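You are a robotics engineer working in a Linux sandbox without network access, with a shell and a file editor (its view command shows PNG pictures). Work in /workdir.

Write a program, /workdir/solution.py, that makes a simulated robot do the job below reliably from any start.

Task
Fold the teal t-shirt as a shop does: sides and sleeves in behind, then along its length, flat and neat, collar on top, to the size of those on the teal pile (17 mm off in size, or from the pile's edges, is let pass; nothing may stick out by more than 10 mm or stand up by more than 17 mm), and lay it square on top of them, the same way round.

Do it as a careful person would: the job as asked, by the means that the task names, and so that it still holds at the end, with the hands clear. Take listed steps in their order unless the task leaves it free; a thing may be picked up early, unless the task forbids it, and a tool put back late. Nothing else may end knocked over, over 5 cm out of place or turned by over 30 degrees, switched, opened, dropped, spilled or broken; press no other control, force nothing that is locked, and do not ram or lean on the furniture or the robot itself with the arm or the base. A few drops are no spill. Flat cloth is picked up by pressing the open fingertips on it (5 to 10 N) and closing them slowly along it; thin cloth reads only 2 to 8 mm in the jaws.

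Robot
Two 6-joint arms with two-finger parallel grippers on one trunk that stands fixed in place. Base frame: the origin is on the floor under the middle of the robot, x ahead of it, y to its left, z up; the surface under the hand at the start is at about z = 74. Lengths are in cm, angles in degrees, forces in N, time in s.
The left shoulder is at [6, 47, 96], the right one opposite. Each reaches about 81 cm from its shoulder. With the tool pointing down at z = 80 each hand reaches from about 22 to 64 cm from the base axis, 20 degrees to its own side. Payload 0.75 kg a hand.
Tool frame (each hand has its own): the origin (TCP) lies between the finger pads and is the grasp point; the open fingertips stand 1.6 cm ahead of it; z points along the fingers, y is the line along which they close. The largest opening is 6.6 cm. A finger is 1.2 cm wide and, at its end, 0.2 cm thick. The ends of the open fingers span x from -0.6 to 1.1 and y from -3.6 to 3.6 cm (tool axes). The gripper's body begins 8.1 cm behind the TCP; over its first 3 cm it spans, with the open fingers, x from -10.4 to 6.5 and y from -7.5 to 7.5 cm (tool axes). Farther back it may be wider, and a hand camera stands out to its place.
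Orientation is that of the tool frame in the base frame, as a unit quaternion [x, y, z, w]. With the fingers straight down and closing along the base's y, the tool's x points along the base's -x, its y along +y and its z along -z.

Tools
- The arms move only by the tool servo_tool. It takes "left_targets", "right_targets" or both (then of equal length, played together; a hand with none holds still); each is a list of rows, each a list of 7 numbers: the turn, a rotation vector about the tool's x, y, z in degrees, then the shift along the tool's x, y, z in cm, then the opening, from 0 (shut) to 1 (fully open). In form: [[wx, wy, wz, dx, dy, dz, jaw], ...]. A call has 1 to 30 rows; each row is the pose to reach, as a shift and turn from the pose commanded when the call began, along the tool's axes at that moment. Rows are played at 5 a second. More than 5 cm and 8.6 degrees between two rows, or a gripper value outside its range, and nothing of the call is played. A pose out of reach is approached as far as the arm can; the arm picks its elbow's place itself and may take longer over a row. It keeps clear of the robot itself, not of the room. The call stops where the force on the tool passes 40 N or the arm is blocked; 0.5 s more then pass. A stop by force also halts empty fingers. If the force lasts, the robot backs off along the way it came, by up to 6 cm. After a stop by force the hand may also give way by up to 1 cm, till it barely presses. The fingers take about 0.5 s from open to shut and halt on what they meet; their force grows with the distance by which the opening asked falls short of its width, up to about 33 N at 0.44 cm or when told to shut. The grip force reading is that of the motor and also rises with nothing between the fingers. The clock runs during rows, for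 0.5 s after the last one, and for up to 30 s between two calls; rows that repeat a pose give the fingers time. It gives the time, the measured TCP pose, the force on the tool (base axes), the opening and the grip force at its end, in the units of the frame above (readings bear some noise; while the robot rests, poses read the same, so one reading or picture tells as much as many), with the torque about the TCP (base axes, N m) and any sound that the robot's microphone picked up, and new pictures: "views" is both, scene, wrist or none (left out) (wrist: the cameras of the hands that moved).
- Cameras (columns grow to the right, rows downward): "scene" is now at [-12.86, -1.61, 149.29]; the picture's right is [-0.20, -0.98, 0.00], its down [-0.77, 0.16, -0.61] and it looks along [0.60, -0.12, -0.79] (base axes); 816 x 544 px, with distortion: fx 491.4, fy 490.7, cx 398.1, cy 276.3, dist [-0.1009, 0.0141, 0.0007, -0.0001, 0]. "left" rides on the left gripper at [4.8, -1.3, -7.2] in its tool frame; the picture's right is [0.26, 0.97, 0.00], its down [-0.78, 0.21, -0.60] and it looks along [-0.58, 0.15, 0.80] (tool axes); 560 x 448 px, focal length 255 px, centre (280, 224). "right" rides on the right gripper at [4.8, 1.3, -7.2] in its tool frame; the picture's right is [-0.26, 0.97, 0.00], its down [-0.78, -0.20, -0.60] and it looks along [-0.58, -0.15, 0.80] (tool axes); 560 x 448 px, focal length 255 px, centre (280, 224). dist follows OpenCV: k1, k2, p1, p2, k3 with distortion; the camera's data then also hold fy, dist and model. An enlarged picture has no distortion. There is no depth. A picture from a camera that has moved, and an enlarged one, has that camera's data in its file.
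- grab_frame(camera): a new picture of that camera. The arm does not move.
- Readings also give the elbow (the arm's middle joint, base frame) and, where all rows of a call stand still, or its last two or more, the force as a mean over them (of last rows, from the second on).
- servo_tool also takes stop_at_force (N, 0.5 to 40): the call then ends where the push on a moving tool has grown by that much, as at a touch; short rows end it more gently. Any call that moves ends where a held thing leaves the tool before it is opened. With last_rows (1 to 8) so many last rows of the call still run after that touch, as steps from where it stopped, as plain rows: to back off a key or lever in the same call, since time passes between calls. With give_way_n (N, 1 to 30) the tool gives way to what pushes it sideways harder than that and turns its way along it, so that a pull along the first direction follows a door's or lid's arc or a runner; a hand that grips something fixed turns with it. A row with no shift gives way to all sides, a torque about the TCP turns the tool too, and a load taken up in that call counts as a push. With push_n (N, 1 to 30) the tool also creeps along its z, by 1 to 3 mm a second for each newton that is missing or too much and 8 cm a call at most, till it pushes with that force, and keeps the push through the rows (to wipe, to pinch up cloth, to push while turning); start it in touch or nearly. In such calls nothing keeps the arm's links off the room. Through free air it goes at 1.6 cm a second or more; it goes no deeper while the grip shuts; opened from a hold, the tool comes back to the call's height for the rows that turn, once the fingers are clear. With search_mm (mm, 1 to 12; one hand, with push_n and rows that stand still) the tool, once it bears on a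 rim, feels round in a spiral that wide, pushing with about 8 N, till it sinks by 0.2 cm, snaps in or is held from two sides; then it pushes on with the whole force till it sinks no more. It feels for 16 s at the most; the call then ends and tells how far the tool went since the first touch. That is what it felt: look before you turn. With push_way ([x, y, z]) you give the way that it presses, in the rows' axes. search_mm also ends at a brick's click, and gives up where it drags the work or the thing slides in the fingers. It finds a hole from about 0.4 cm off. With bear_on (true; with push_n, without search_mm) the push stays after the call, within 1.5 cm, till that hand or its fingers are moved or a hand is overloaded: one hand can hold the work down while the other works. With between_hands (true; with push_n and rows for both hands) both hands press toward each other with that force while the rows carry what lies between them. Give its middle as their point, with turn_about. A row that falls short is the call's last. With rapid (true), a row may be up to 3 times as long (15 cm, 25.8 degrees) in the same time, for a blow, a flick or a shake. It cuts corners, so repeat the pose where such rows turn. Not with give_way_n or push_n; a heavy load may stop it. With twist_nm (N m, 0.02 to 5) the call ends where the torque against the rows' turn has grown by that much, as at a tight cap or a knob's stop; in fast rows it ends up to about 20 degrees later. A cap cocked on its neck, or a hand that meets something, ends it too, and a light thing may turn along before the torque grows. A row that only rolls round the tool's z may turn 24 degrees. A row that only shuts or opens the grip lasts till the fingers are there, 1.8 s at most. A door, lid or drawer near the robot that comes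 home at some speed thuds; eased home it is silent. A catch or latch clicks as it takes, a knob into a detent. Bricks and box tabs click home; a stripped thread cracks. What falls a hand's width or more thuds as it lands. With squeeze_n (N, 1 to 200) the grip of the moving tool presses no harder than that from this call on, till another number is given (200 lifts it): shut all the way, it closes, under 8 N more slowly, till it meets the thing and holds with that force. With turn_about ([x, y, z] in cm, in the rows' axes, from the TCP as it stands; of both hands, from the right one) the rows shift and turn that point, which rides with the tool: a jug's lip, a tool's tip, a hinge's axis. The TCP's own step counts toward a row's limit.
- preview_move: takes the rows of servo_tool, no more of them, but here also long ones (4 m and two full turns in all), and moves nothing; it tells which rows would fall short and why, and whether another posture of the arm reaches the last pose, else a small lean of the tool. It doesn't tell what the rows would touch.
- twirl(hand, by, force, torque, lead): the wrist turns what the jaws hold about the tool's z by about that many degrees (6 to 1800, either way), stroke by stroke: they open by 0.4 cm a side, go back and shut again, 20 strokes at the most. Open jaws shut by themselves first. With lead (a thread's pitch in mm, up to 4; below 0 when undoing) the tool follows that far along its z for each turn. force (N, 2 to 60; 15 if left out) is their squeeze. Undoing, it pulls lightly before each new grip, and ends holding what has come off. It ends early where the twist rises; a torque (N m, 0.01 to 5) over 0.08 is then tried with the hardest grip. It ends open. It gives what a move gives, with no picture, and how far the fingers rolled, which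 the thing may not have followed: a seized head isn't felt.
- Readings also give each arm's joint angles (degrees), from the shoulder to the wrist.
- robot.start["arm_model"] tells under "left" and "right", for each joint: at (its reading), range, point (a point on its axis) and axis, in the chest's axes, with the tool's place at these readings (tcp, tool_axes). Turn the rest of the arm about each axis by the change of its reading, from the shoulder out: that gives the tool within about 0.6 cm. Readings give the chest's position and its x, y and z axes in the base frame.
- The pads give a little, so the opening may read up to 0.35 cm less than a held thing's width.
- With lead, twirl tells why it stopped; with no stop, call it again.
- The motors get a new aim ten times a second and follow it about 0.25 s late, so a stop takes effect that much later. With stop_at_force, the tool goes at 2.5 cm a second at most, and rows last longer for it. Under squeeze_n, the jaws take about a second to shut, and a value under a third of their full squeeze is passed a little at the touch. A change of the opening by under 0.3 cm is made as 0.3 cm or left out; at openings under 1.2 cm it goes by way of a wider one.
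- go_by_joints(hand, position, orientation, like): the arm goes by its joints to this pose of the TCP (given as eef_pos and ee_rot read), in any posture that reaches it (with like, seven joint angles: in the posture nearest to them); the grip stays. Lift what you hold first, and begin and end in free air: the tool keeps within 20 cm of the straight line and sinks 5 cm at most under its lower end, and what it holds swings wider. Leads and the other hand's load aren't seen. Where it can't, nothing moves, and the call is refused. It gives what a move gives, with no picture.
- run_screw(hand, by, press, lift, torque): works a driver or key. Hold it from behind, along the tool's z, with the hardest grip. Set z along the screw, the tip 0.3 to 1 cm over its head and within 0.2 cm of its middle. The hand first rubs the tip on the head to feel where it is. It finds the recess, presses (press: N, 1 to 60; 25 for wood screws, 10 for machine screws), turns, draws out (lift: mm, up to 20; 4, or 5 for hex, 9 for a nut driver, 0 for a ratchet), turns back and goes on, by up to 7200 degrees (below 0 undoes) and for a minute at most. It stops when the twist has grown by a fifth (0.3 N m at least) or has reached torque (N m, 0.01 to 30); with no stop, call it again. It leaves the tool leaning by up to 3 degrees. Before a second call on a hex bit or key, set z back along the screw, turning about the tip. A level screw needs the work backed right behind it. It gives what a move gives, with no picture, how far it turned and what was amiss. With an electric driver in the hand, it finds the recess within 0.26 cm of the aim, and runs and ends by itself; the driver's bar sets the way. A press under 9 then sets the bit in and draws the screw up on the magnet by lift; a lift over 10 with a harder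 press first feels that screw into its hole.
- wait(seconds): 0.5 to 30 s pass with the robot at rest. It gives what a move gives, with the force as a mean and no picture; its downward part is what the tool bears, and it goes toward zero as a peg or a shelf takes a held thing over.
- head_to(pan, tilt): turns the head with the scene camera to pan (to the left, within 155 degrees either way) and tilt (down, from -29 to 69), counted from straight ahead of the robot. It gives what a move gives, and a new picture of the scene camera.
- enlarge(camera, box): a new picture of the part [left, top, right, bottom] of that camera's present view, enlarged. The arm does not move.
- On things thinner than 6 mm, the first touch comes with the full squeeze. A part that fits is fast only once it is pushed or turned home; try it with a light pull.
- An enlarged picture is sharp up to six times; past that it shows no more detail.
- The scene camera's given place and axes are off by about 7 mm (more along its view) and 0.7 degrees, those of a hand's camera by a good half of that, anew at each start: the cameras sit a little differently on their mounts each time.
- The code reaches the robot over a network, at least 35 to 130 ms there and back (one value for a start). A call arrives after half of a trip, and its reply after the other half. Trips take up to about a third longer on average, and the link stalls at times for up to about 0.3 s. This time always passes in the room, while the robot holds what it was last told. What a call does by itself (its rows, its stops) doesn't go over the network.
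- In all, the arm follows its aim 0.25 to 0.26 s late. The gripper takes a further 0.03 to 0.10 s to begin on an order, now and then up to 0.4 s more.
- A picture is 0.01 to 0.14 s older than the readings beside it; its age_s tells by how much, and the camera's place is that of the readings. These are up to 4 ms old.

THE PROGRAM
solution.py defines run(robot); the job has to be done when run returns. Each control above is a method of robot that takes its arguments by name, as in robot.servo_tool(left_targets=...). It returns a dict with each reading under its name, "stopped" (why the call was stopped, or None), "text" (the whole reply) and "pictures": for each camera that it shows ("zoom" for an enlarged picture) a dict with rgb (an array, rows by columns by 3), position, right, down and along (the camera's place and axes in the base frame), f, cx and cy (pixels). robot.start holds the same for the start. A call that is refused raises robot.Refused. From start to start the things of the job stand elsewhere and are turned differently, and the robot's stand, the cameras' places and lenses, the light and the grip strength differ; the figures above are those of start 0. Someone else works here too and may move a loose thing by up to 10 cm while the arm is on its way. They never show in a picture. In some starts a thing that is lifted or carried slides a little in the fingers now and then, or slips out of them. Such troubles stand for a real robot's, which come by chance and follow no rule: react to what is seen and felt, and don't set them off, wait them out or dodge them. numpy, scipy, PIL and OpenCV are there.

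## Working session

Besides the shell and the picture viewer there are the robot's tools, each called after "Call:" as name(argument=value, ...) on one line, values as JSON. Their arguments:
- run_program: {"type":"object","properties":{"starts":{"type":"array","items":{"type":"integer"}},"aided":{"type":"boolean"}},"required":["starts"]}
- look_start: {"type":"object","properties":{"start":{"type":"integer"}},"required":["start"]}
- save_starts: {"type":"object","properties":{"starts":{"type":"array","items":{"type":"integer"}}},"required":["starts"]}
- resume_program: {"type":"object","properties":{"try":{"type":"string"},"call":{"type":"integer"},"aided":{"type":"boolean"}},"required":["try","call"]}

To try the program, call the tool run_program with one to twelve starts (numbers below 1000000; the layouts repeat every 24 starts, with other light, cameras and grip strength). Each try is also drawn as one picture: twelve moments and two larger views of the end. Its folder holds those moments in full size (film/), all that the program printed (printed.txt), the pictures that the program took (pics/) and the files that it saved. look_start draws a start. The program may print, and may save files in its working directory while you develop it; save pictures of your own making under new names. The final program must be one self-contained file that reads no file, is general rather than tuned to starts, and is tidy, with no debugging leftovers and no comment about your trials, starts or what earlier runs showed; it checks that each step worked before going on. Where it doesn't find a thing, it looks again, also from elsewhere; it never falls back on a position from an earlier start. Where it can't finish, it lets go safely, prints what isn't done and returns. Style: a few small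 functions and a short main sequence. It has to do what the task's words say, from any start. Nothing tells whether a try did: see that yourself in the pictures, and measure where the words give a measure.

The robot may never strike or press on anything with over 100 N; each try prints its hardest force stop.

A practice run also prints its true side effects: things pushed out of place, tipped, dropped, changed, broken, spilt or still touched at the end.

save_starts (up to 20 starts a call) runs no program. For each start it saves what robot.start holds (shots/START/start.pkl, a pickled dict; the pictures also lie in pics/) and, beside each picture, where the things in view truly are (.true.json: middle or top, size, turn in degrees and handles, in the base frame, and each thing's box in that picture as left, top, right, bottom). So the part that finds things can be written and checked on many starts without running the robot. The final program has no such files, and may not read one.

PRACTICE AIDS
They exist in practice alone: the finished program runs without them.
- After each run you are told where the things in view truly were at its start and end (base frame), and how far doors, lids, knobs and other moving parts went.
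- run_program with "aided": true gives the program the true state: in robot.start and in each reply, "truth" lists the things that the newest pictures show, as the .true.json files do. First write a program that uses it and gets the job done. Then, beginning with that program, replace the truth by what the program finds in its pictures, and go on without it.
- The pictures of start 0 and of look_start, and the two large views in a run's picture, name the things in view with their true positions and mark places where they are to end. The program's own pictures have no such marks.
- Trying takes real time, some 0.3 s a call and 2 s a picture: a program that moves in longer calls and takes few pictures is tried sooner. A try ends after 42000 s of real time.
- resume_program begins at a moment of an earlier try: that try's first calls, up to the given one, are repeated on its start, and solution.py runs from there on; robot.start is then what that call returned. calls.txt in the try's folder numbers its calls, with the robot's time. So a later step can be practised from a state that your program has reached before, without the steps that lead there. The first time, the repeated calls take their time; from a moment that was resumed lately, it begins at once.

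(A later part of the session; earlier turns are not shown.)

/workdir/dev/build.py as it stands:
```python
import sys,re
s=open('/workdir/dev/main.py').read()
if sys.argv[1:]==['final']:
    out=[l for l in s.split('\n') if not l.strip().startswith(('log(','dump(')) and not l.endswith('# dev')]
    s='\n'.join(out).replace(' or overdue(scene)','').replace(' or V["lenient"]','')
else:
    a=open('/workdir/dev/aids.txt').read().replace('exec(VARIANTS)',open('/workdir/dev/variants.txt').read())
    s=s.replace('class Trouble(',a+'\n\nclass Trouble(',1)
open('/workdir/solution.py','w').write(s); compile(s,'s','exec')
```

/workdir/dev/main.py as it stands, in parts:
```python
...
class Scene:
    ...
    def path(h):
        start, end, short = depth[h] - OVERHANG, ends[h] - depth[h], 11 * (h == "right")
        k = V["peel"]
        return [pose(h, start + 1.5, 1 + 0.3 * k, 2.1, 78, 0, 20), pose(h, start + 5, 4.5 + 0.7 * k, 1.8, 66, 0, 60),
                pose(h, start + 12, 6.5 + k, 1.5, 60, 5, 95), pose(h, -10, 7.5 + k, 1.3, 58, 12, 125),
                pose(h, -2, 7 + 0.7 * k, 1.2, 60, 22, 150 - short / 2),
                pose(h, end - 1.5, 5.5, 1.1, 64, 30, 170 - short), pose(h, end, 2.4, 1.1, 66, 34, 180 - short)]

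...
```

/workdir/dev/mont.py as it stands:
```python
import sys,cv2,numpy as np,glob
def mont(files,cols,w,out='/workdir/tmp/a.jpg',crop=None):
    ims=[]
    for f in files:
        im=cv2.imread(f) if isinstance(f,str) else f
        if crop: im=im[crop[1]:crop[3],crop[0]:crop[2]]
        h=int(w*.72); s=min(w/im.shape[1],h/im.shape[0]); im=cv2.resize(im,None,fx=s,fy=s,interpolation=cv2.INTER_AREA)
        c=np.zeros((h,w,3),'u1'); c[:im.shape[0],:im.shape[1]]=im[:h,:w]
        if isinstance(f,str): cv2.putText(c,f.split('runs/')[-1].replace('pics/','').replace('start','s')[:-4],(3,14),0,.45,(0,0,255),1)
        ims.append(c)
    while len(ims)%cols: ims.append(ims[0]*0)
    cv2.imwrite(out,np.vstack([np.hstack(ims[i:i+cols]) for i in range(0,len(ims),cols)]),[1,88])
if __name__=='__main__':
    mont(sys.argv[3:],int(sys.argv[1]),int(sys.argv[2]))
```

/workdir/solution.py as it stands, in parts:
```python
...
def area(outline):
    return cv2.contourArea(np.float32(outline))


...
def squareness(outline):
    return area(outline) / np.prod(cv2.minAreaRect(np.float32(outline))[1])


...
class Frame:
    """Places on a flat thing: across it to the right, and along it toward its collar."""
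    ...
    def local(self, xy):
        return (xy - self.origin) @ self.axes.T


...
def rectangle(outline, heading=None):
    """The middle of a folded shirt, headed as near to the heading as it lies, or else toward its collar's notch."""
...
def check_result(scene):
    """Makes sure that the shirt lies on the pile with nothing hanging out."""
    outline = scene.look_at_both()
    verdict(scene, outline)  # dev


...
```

View /workdir/tmp/a.jpg

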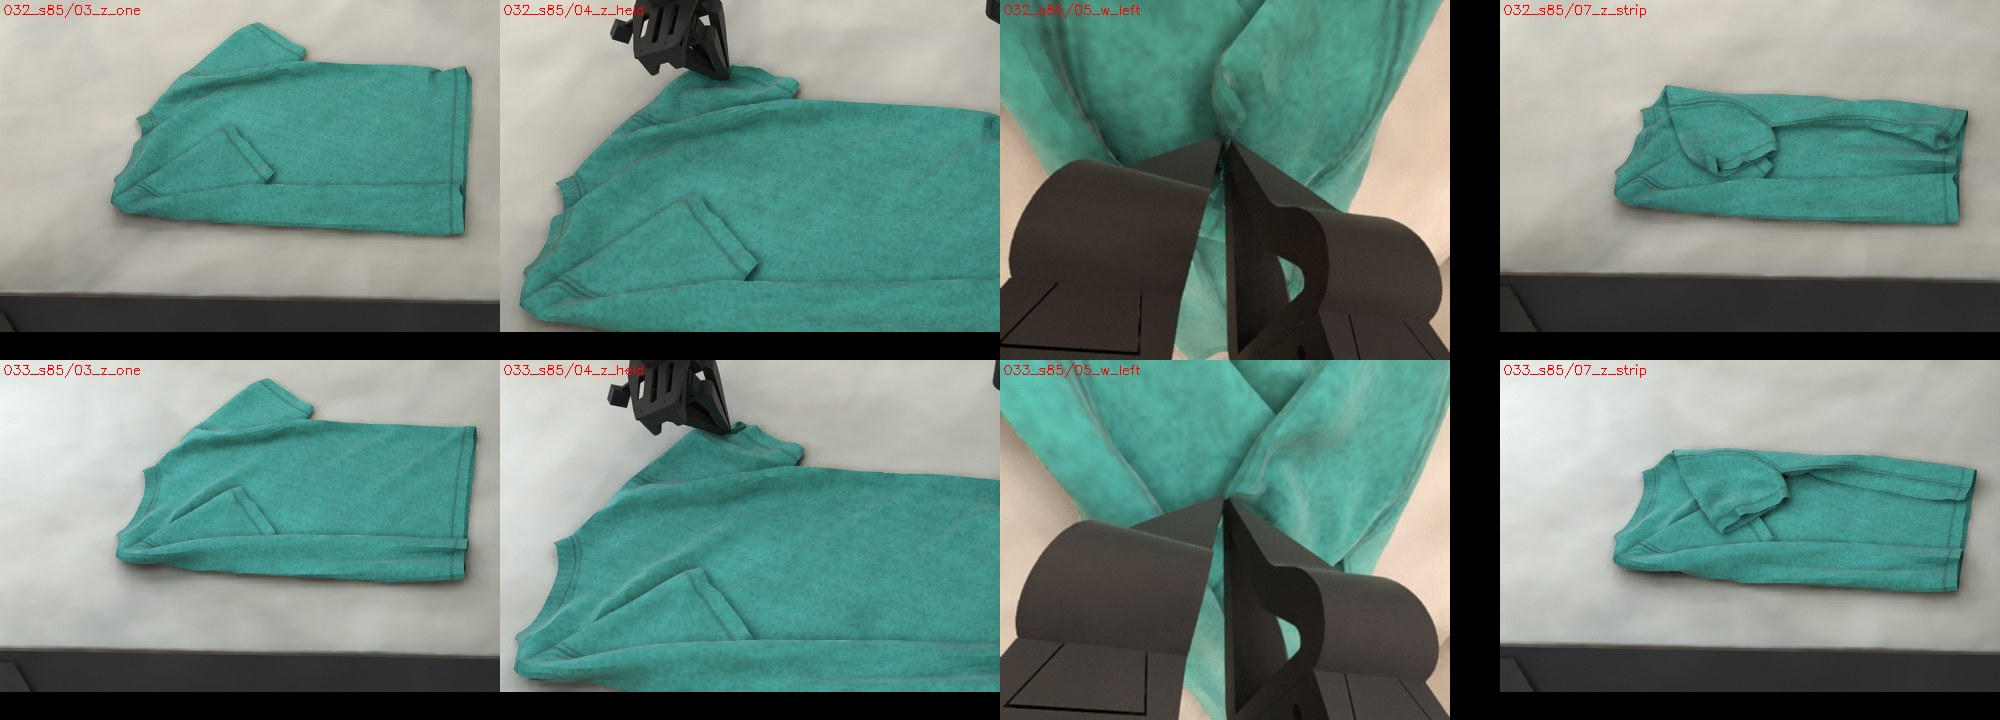

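```bash
cd /workdir; python3 - <<'E'
import sys; sys.path.insert(0,'dev')
from mont import mont
mont([f'runs/{r}_start85/{n}.png' for r in ('032','033') for n in ('03_z_one','07_z_strip')],2,950,crop=(150,20,800,440))
E
```

```text
(no output)
```

View /workdir/tmp/a.jpg

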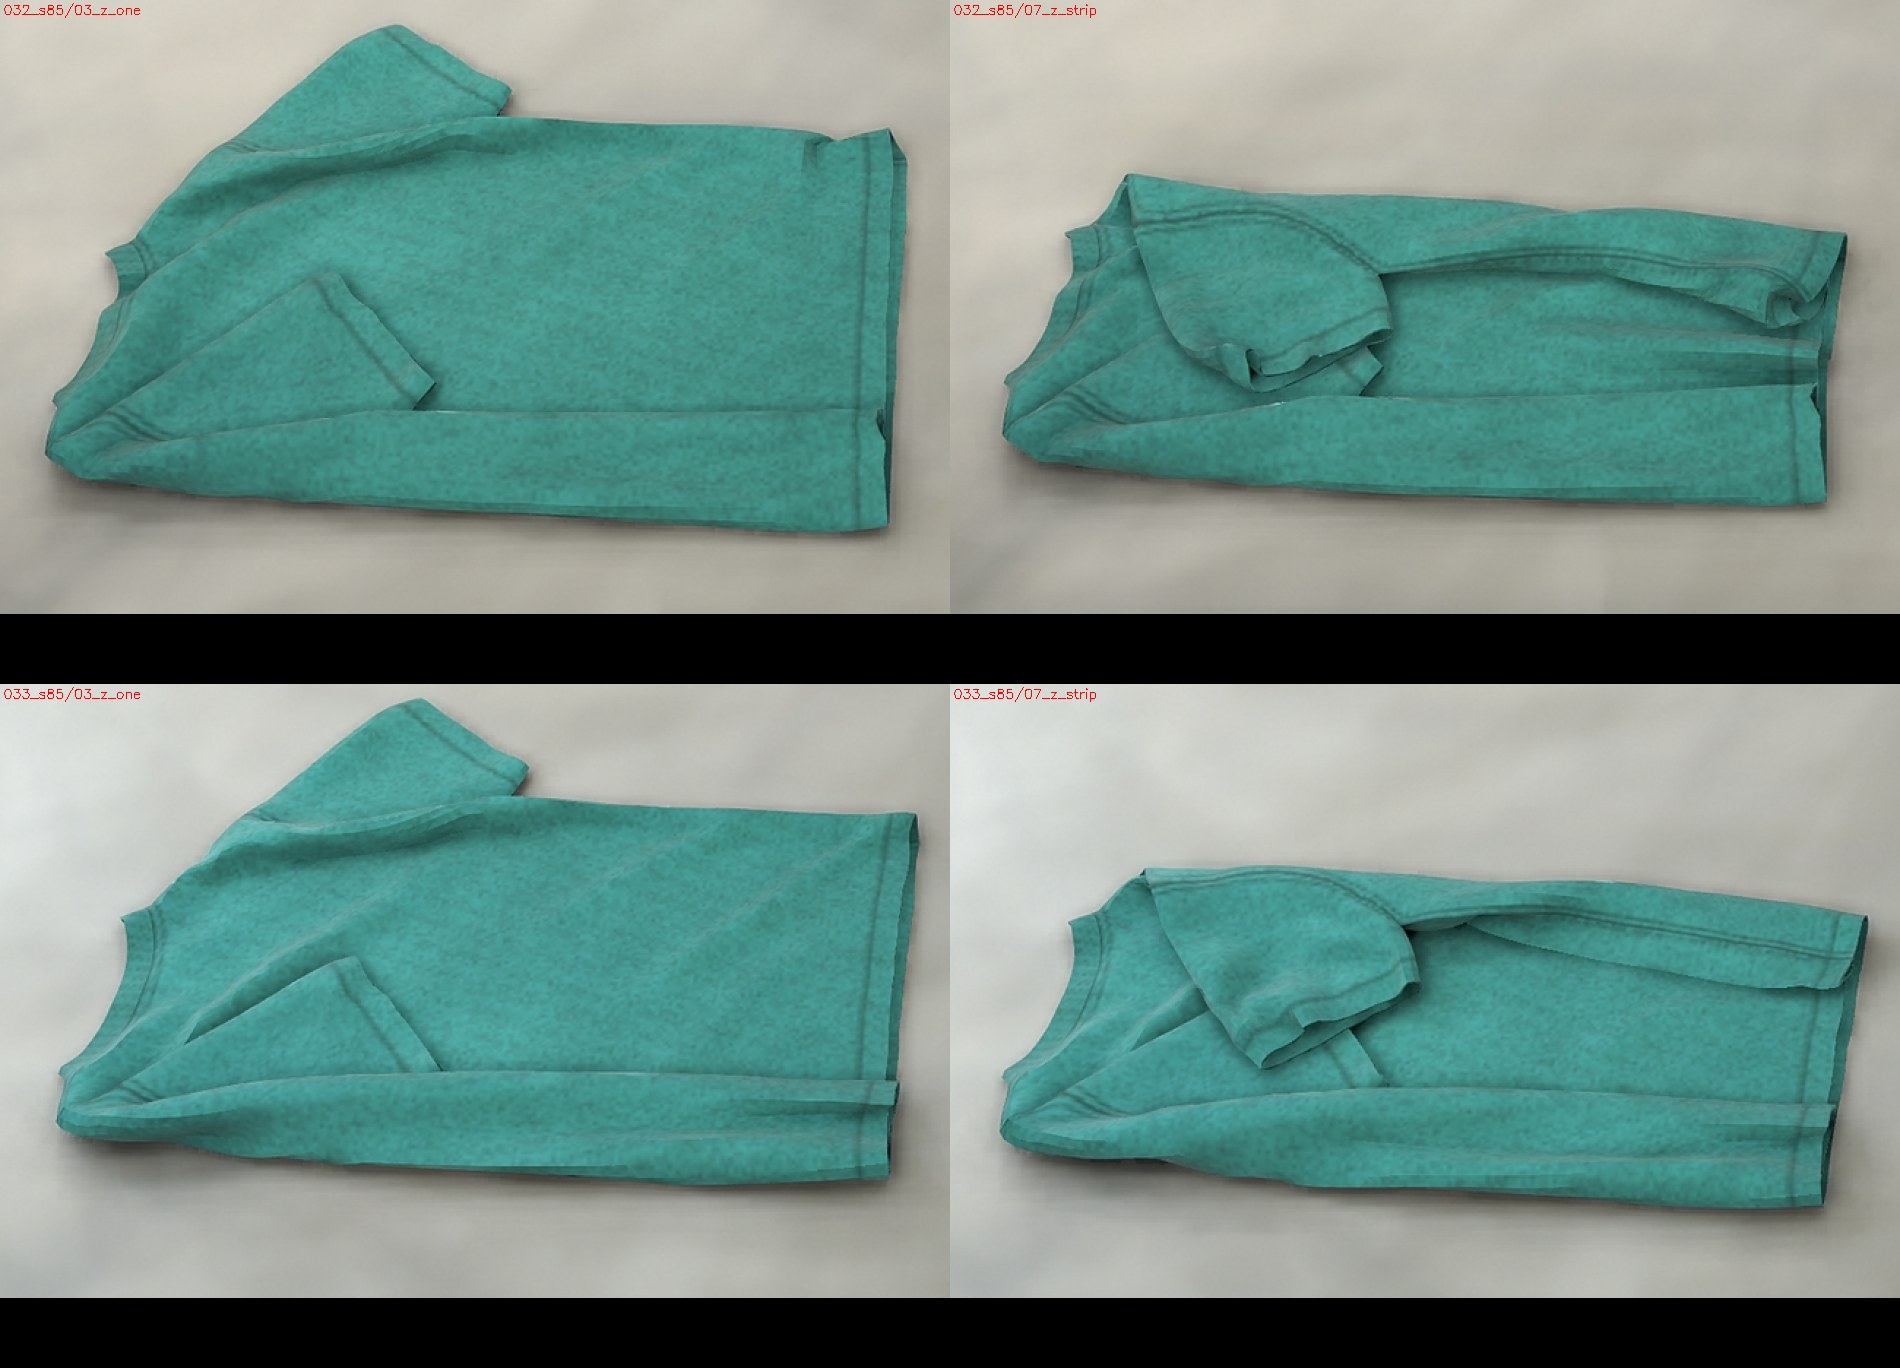

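```bash
cd /workdir; ls runs/033_start85; python3 - <<'E'
import cv2,pickle,numpy as np
out=[]
for r in ('032','033'):
    a=cv2.imread(f'runs/{r}_start85/02_run.png'); b=cv2.imread(f'runs/{r}_start85/06_run.png')
    o=pickle.load(open(f'runs/{r}_start85/02_run.pkl','rb'))[0]
    px=((np.array([92,66])-o)[:,::-1]*10).astype(np.int32)
    cv2.polylines(b,[px],True,(0,0,255),1)
    out.append(np.hstack([cv2.resize(i[230:670,190:720],None,fx=1.8,fy=1.8) for i in (a,b)]))
cv2.imwrite('tmp/a.jpg',np.vstack(out))
E
```

```text
01_run.pkl
01_run.png
02_run.pkl
02_run.png
03_z_one.pkl
03_z_one.png
04_z_held.pkl
04_z_held.png
05_w_left.pkl
05_w_left.png
06_run.pkl
06_run.png
07_z_strip.pkl
07_z_strip.png
calls.txt
film
film.png
log.txt
pics
printed.txt
solution.py
```

View /workdir/tmp/a.jpg

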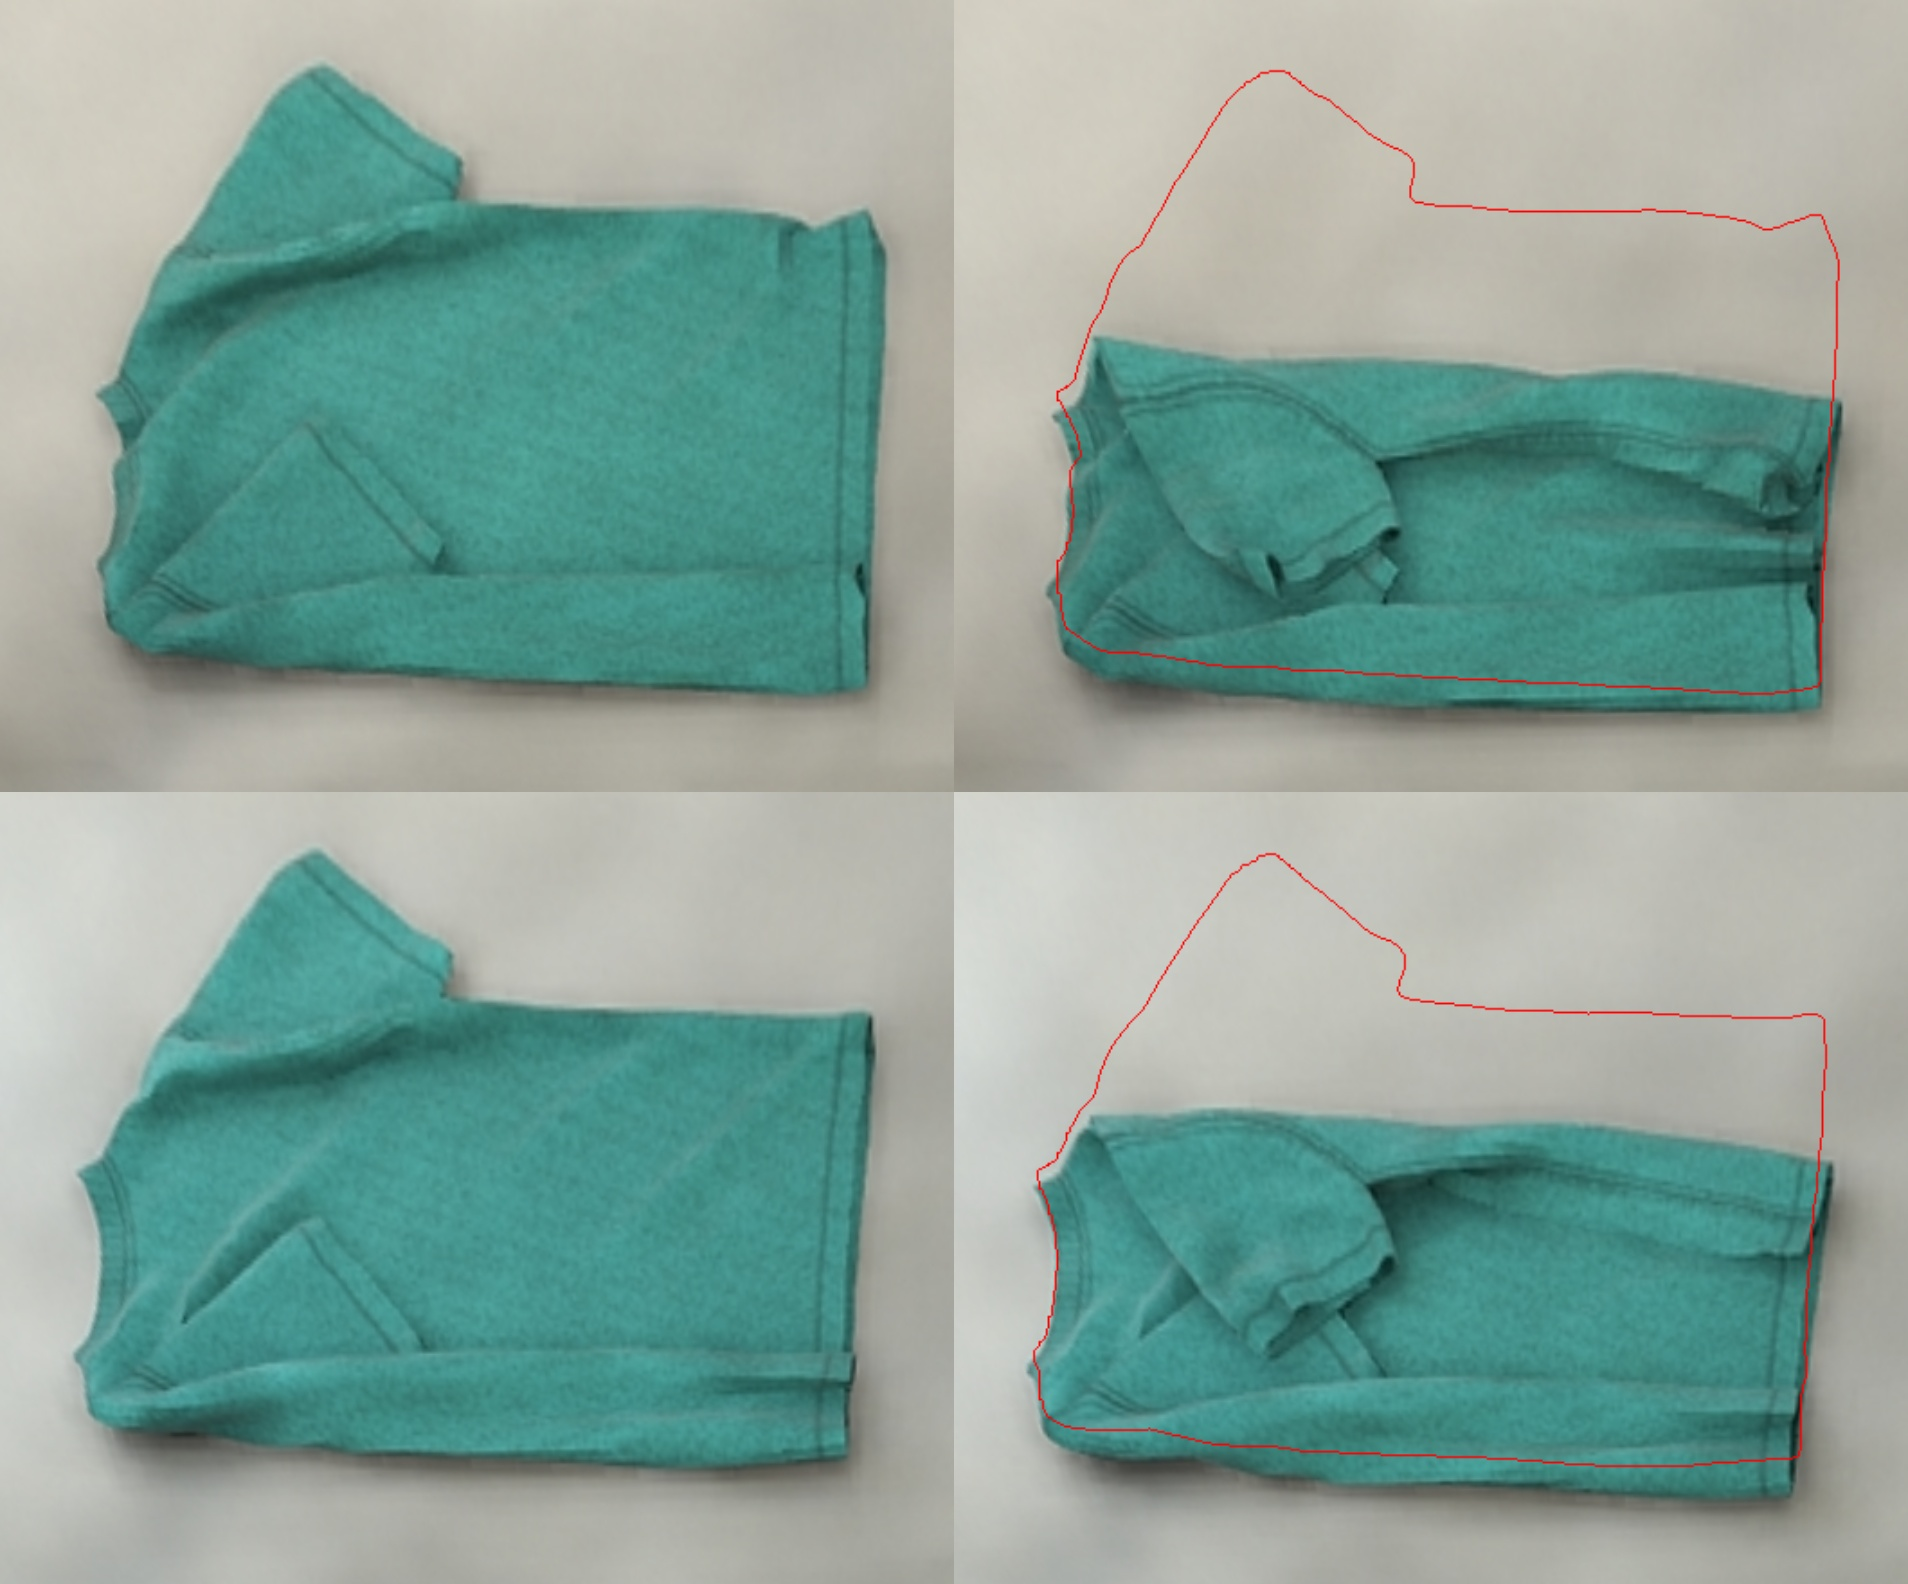

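```bash
cd /workdir
mkdir -p tmp/dry_start0; cd tmp/dry_start0; python3 /workdir/dev/build.py; cat > /workdir/dev/laden.py <<'E'
import sys,glob,pickle,cv2,numpy as np
sys.path.insert(0,'/workdir')
from solution import *
for s in (84,85,86,87,88,90,91,93):
    d=f'/workdir/runs/031_start{s}/'
    st=pickle.load(open(d+'02_start.pkl','rb')); cam=st[2]
    f=sorted(glob.glob(d+'*check_result.pkl'))[-1]
    o,t,p,h,_=pickle.load(open(f,'rb')); P=Frame(p,h)
    row=[]
    for H in (2.5,3.2,4.7):
        r=o+(cam[:2]-o)*(H-.3)/(cam[2]-74); F=rectangle(r,h); row.append((P.local(F.origin).round(1),round(F.heading-h,1)))
    l=P.local(o)
    print(s,row,'ext',l.min(0).round(1),l.max(0).round(1),'area',round(area(r)),'sq %.2f'%squareness(r))
E
python3 /workdir/dev/laden.py; cd /workdir; for s in 84 86 87; do tail -12 runs/031_start$s/log.txt | grep -v "^  t=" | cut -c1-200; done; for s in 88 90; do grep -A3 -B5 "held at" runs/031_start$s/log.txt | tail -9 | cut -c1-220; done
```

```text
84 [(array([-1.8,  0.4]), -1.1), (array([-1.3,  0.3]), -1.1), (array([-0.3, -0. ]), -1.1)] ext [-15.5 -12.1] [ 8.9 13.7] area 482 sq 0.88
85 [(array([-1.8,  1. ]), 1.3), (array([-1.3,  0.9]), 1.3), (array([-0.2,  0.7]), 1.3)] ext [-15.9 -11.3] [ 9.5 14. ] area 485 sq 0.86
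86 [(array([-2.2,  0.6]), 1.5), (array([-1.7,  0.5]), 1.5), (array([-0.6,  0.2]), 1.5)] ext [-16.7 -11.8] [ 8.8 14. ] area 505 sq 0.87
87 [(array([-2.1,  0. ]), -0.4), (array([-1.6, -0.1]), -0.4), (array([-0.5, -0.3]), -0.4)] ext [-16.4 -12.6] [ 9.  13.1] area 505 sq 0.87
88 [(array([-1.8,  0.4]), -3.0), (array([-1.3,  0.3]), -3.0), (array([-0.2,  0.1]), -3.0)] ext [-15.1 -12.2] [ 8.7 13.7] area 478 sq 0.90
90 [(array([-2.2,  0.8]), -5.4), (array([-1.7,  0.7]), -5.4), (array([-0.6,  0.5]), -5.4)] ext [-16.2 -12.8] [ 9.1 14.4] area 502 sq 0.88
91 [(array([-2.8,  0.7]), 0.0), (array([-2.3,  0.6]), 0.0), (array([-1.2,  0.4]), 0.0)] ext [-17.8 -12.1] [ 8.9 14.1] area 530 sq 0.85
93 [(array([-1.7,  2.7]), 4.1), (array([-1.2,  2.6]), 4.1), (array([-0.1,  2.4]), 4.1)] ext [-16.3  -9.8] [10.4 15.8] area 486 sq 0.82
[8332|323]   pile? [ 47.09 -26.68] [ 41.45 465.6    0.77]
[8332|323]   pile? [ 47.74 -28.62] [ 14.35 398.59   0.68]
[8341|323]   pile? [ 47.06 -26.96] [ 40.72 467.94   0.77]
[8341|323]   pile? [ 47.65 -28.81] [ 14.43 402.2    0.69]
[8352|323]   pile? [ 47.09 -26.37] [ 41.13 465.61   0.77]
[8352|323]   pile? [ 47.73 -28.37] [ 14.27 395.98   0.68]
[8039|318]   pile? [37.45 -9.36] [-15.74 479.93   0.74]
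[8048|318]   pile? [37.54 -9.36] [-15.74 483.53   0.75]
[8058|318]   pile? [37.39 -9.38] [-15.84 477.99   0.74]
[10258|430]   pile? [ 56.82 -15.53] [-37.35 550.42   0.79]
[10258|430]   pile? [ 57.77 -16.08] [-40.   427.53   0.68]
[10264|430]   pile? [ 56.88 -15.63] [-37.14 554.32   0.79]
[10264|430]   pile? [ 57.85 -16.16] [-40.39 432.2    0.69]
[10270|430]   pile? [ 56.78 -15.38] [-37.15 549.04   0.79]
[10270|430]   pile? [ 57.77 -15.97] [-39.61 425.7    0.68]
  t=240.5 | l [47.4 20.5  8.5] e[0.5 0.1 1.1] lean1 F[0 0 2] T[0.01 0.04 0.02] o4.75 g0 | r [29.5 20.6  9.2] e[ 0.2 -0.   0.4] lean40 F[ -3 -10  -1] T[-0.14  0.05  0.02] o4.79 g0
  t=241.7 | l [47.4 20.5  2.3] e[ 0.5 -0.1  0.9] lean1 F[2 0 2] T[ 0.07  0.07 -0.05] o4.75 g0 | r [29.5 20.6  3. ] e[0.2 0.1 0.8] lean40 F[1 0 2] T[-0.13  0.05  0.07] o4.79 g0
  t=242.6 | l [46.9 20.6 -0.8] e[ 0.8 -0.2  1.4] lean1 F[-1  2 10] T[ 0.08  0.3  -0.04] o4.77 g0 | r [29.3 20.5 -0.4] e[0.5 0.2 1.2] lean40 F[-4 -9  8] T[-0.13 -0.07  0.03] o4.79 g0
  t=244.1 | l [44.4 20.5 -0.8] e[ 1.3 -0.4  1.2] lean1 F[ 8 -3 12] T[ 0.09  0.03 -0.01] o0.46 g6 | r [32.5 19.9 -0.5] e[-0.   0.4  1.2] lean42 F[-1 -2  4] T[-0.15  0.1   0.03] o0.20 g33
  t=245.1 | l [45.  20.6  3.2] e[-0.5  0.4 -1.6] lean1 F[-2  0 -3] T[-0.06 -0.13  0.01] o0.40 g5 | r [31.9 20.3  3.2] e[ 0.1 -0.7 -2.4] lean42 F[ 4  9 -3] T[ 0.12 -0.02 -0.04] o0.20 g33
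[5509|245] held at {'left': array([ 6.09, -6.55]), 'right': array([-6.5 , -7.92])}
  t=251.9 | l [ 46.4 -15.4   6.6] e[ 0.4  0.3 -0. ] lean47 F[-6  8  1] T[ 0.13  0.07 -0.05] o0.26 g33 | r [ 30.1 -14.6   6.6] e[0.2 0.5 0.9] lean41 F[0 2 2] T[-0.16 -0.06  0.02] o0.16 g33
  t=252.7 | l [ 46.1 -15.7   6.6] e[0.5 0.2 0. ] lean47 F[-4  7  2] T[ 0.13  0.07 -0.03] o0.26 g33 | r [ 29.9 -15.1   5.7] e[0.1 0.4 0.8] lean41 F[-1  2  2] T[-0.09 -0.01 -0.05] o0.16 g33
  t=254.7 | l [ 48.7 -15.6  13.6] e[-0.1  0.3 -3.3] lean54 F[ 3 -4 -2] T[-0.09 -0.02  0.03] o2.95 g0 | r [ 27.3 -15.1  12.7] e[ 0.1 -0.3 -1. ] lean41 F[ 0  0 -2] T[ 0.15 -0.01  0.07] o2.97 g0
  t=270.7 | l [47.  18.5  8.5] e[-0.1 -0.2  1. ] lean1 F[ 1 -1  2] T[0.09 0.09 0.01] o4.64 g0
  t=271.9 | l [47.  18.5  2.3] e[ 0.3 -0.4  0.8] lean1 F[ 1 -1  1] T[0.14 0.13 0.01] o4.64 g0
  t=272.8 | l [46.8 18.9 -0.8] e[ 0.5 -0.5  1.4] lean1 F[ 0  0 12] T[ 0.14  0.42 -0.05] o4.68 g0
  t=274.7 | l [44.2 19.  -0.9] e[ 1.3 -0.4  1.3] lean1 F[ 8 -3 11] T[0.11 0.12 0.01] o0.55 g4
  t=275.7 | l [44.6 18.7  3.2] e[-0.4  0.5 -1.5] lean1 F[ 0  1 -3] T[-0.07 -0.13 -0.03] o0.47 g2
[6886|276] held at {'left': array([ 6.  , -7.94]), 'right': array([-6.73, -7.93])}
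  t=282.1 | l [ 46.7 -15.1   6.6] e[0.2 0.4 0. ] lean47 F[-5  9  2] T[ 0.11  0.14 -0.02] o0.47 g3 | r [ 30.2 -14.6   6.6] e[0.2 0.4 0.7] lean41 F[0 1 1] T[-0.12  0.    0.  ] o0.12 g20
  t=282.8 | l [ 46.5 -15.5   6.6] e[0.3 0.4 0. ] lean48 F[-6 10  3] T[ 0.12  0.12 -0.01] o0.47 g3 | r [ 30.  -15.    5.9] e[0.2 0.4 0.7] lean41 F[0 2 2] T[-0.17 -0.03 -0.01] o0.12 g20
  t=285.3 | l [ 49.1 -15.5  13.6] e[-0.2  0.4 -3.1] lean55 F[ 0 -1 -3] T[-0.12 -0.04  0.02] o2.96 g0 | r [ 27.4 -15.   12.9] e[-0.  -0.4 -0.9] lean41 F[ 1  0 -2] T[ 0.14 -0.04  0.05] o2.92 g0
```

```bash
cd /workdir; python3 dev/mont.py 4 500 runs/031_start{88,90,91,93,85,89,92,94}/*_w_top.png; ls runs/031_start{84,86}/ | tr '\n' ' '
```

```text
runs/031_start84/: 01_cal.pkl 02_start.pkl 02_start.png 03_make_room.pkl 03_make_room.png 04_make_room.pkl 04_make_room.png 05_make_room.pkl 05_make_room.png 06_spread.pkl 06_spread.png 07_spread.pkl 07_spread.png 08_fold_sides.pkl 08_fold_sides.png 09_fold_sides.pkl 09_fold_sides.png 10_fold_sides.pkl 10_fold_sides.png 11_z_strip.pkl 11_z_strip.png 12_line_up.pkl 12_line_up.png 13_z_station.pkl 13_z_station.png 14_draw_hem_onto_pile.pkl 14_draw_hem_onto_pile.png 15_fold_collar_over.pkl 15_fold_collar_over.png 16_z_drawn.pkl 16_z_drawn.png 17_check_result.pkl 17_check_result.png 18_z_laid.pkl 18_z_laid.png 19_check_result.pkl 19_check_result.png 20_z_laid.pkl 20_z_laid.png 21_w_side.pkl 21_w_side.png calls.txt film film.png log.txt pics printed.txt solution.py  runs/031_start86/: 01_cal.pkl 02_start.pkl 02_start.png 03_make_room.pkl 03_make_room.png 04_make_room.pkl 04_make_room.png 05_make_room.pkl 05_make_room.png 06_spread.pkl 06_spread.png 07_spread.pkl 07_spread.png 08_fold_sides.pkl 08_fold_sides.png 09_fold_sides.pkl 09_fold_sides.png 10_fold_sides.pkl 10_fold_sides.png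 11_z_strip.pkl 11_z_strip.png 12_line_up.pkl 12_line_up.png 13_z_station.pkl 13_z_station.png 14_draw_hem_onto_pile.pkl 14_draw_hem_onto_pile.png 15_fold_collar_over.pkl 15_fold_collar_over.png 16_z_drawn.pkl 16_z_drawn.png 17_check_result.pkl 17_check_result.png 18_z_laid.pkl 18_z_laid.png 19_check_result.pkl 19_check_result.png 20_z_laid.pkl 20_z_laid.png 21_w_side.pkl 21_w_side.png calls.txt film film.png log.txt pics printed.txt solution.py [ WARN:0@0.059] global loadsave.cpp:275 findDecoder imread_('runs/031_start85/*_w_top.png'): can't open/read file: check file path/integrity
Traceback (most recent call last):
  File "/workdir/dev/mont.py", line 14, in <module>
    mont(sys.argv[3:],int(sys.argv[1]),int(sys.argv[2]))
    ~~~~^^^^^^^^^^^^^^^^^^^^^^^^^^^^^^^^^^^^^^^^^^^^^^^^
  File "/workdir/dev/mont.py", line 7, in mont
    h=int(w*.72); s=min(w/im.shape[1],h/im.shape[0]); im=cv2.resize(im,None,fx=s,fy=s,interpolation=cv2.INTER_AREA)
                          ^^^^^^^^
AttributeError: 'NoneType' object has no attribute 'shape'
```

View /workdir/tmp/a.jpg

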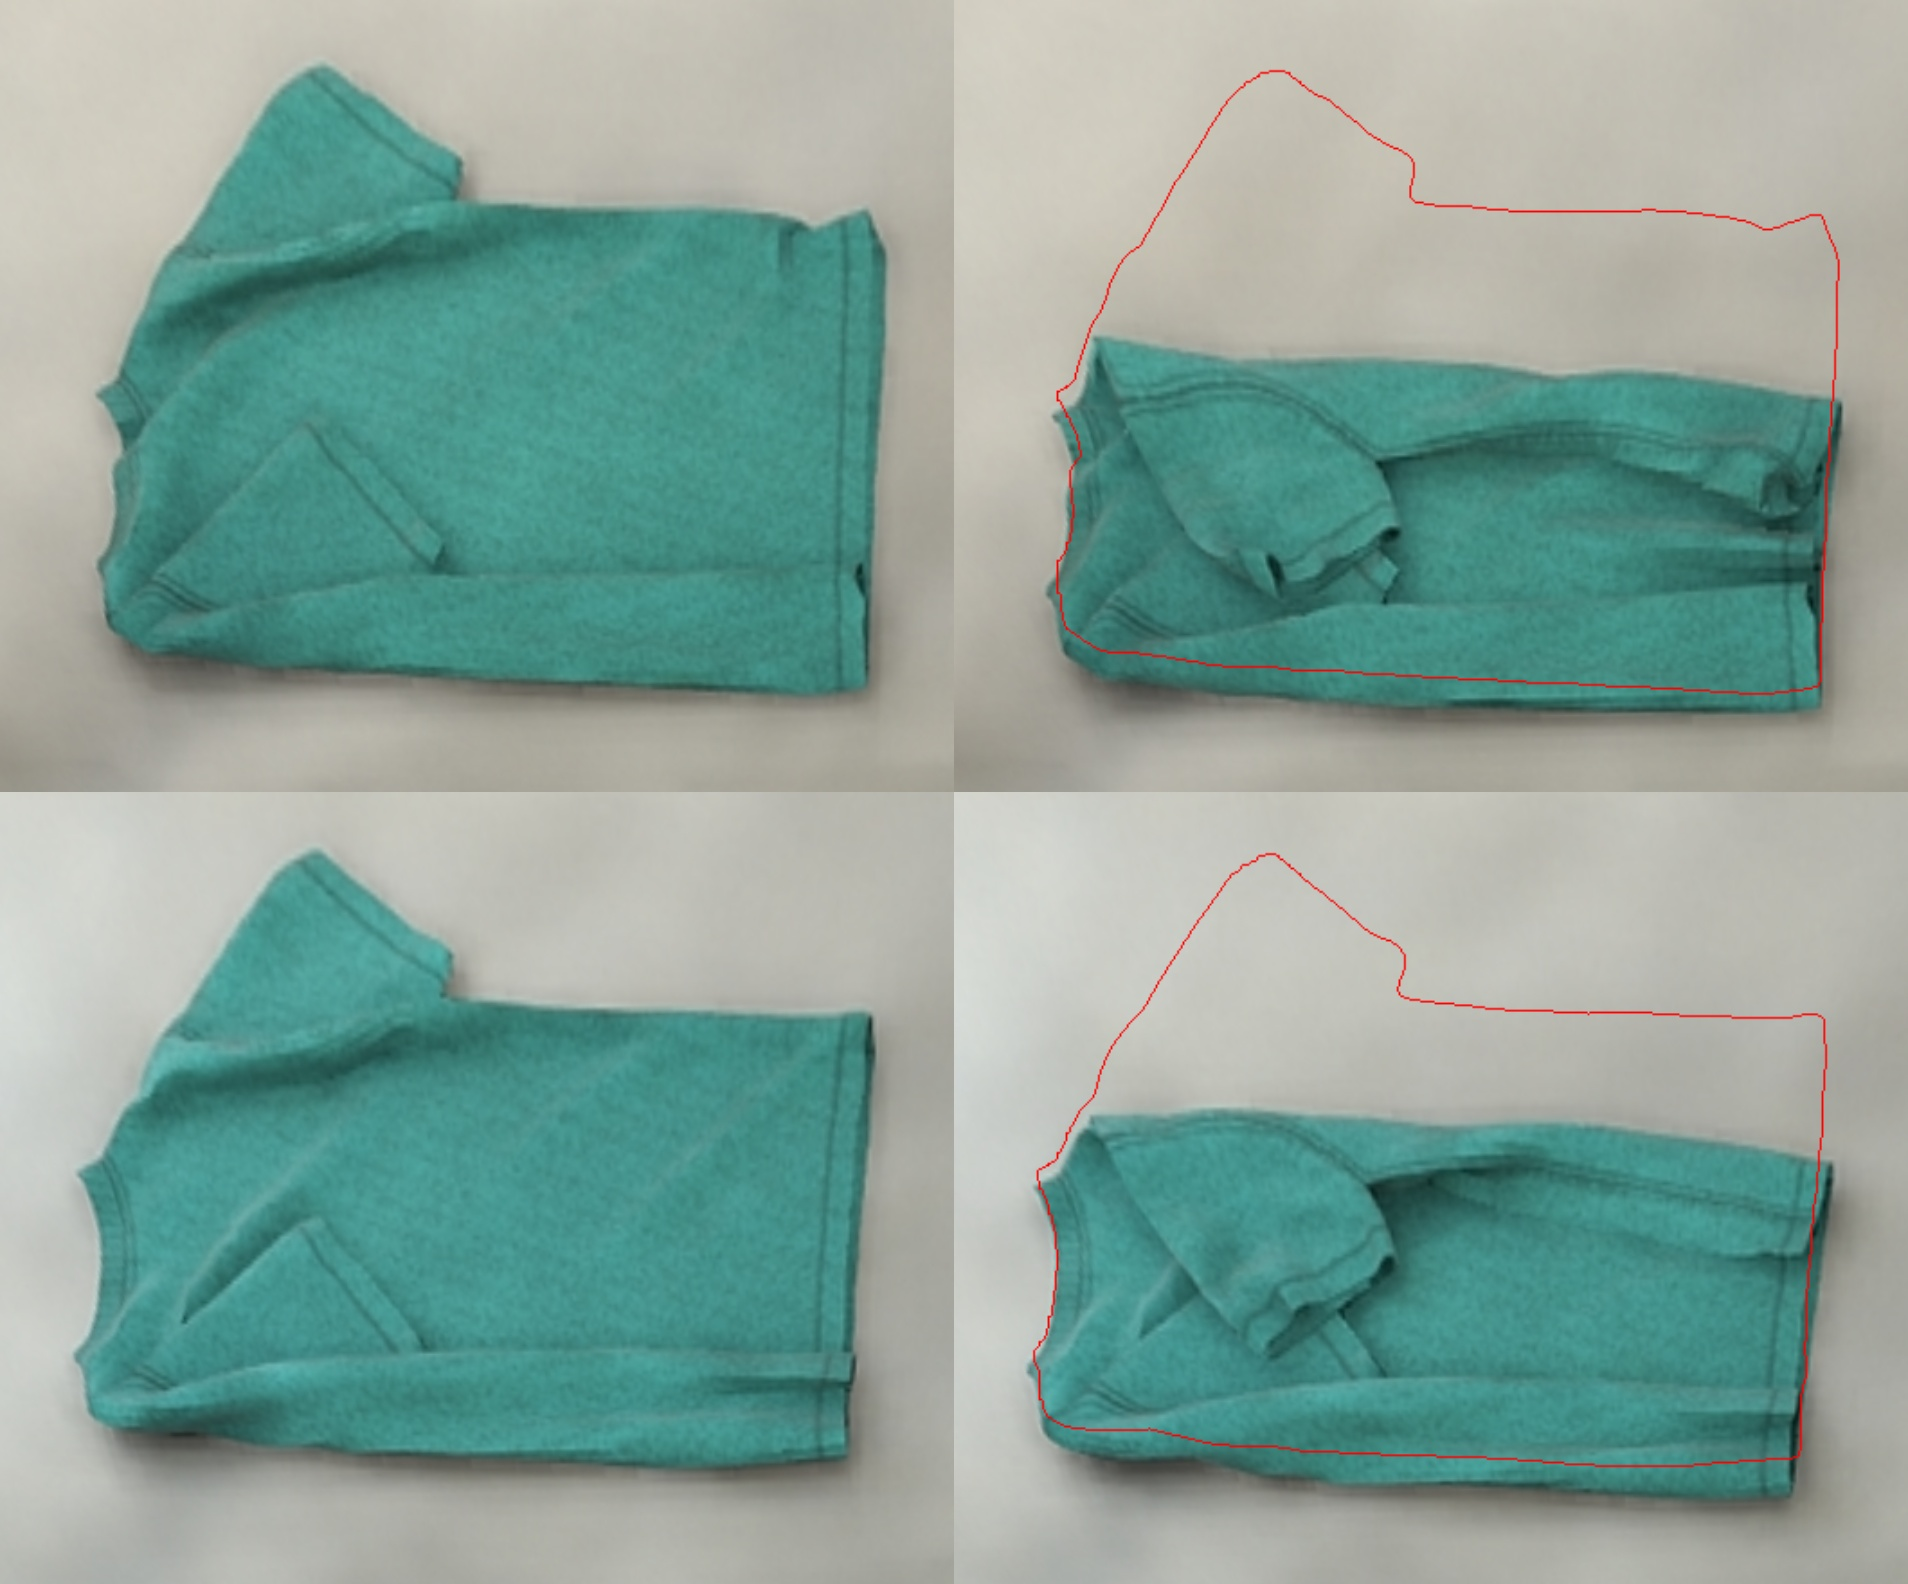

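```bash
cd /workdir; python3 dev/mont.py 4 500 runs/031_start*/*_w_top.png
```

```text
(no output)
```

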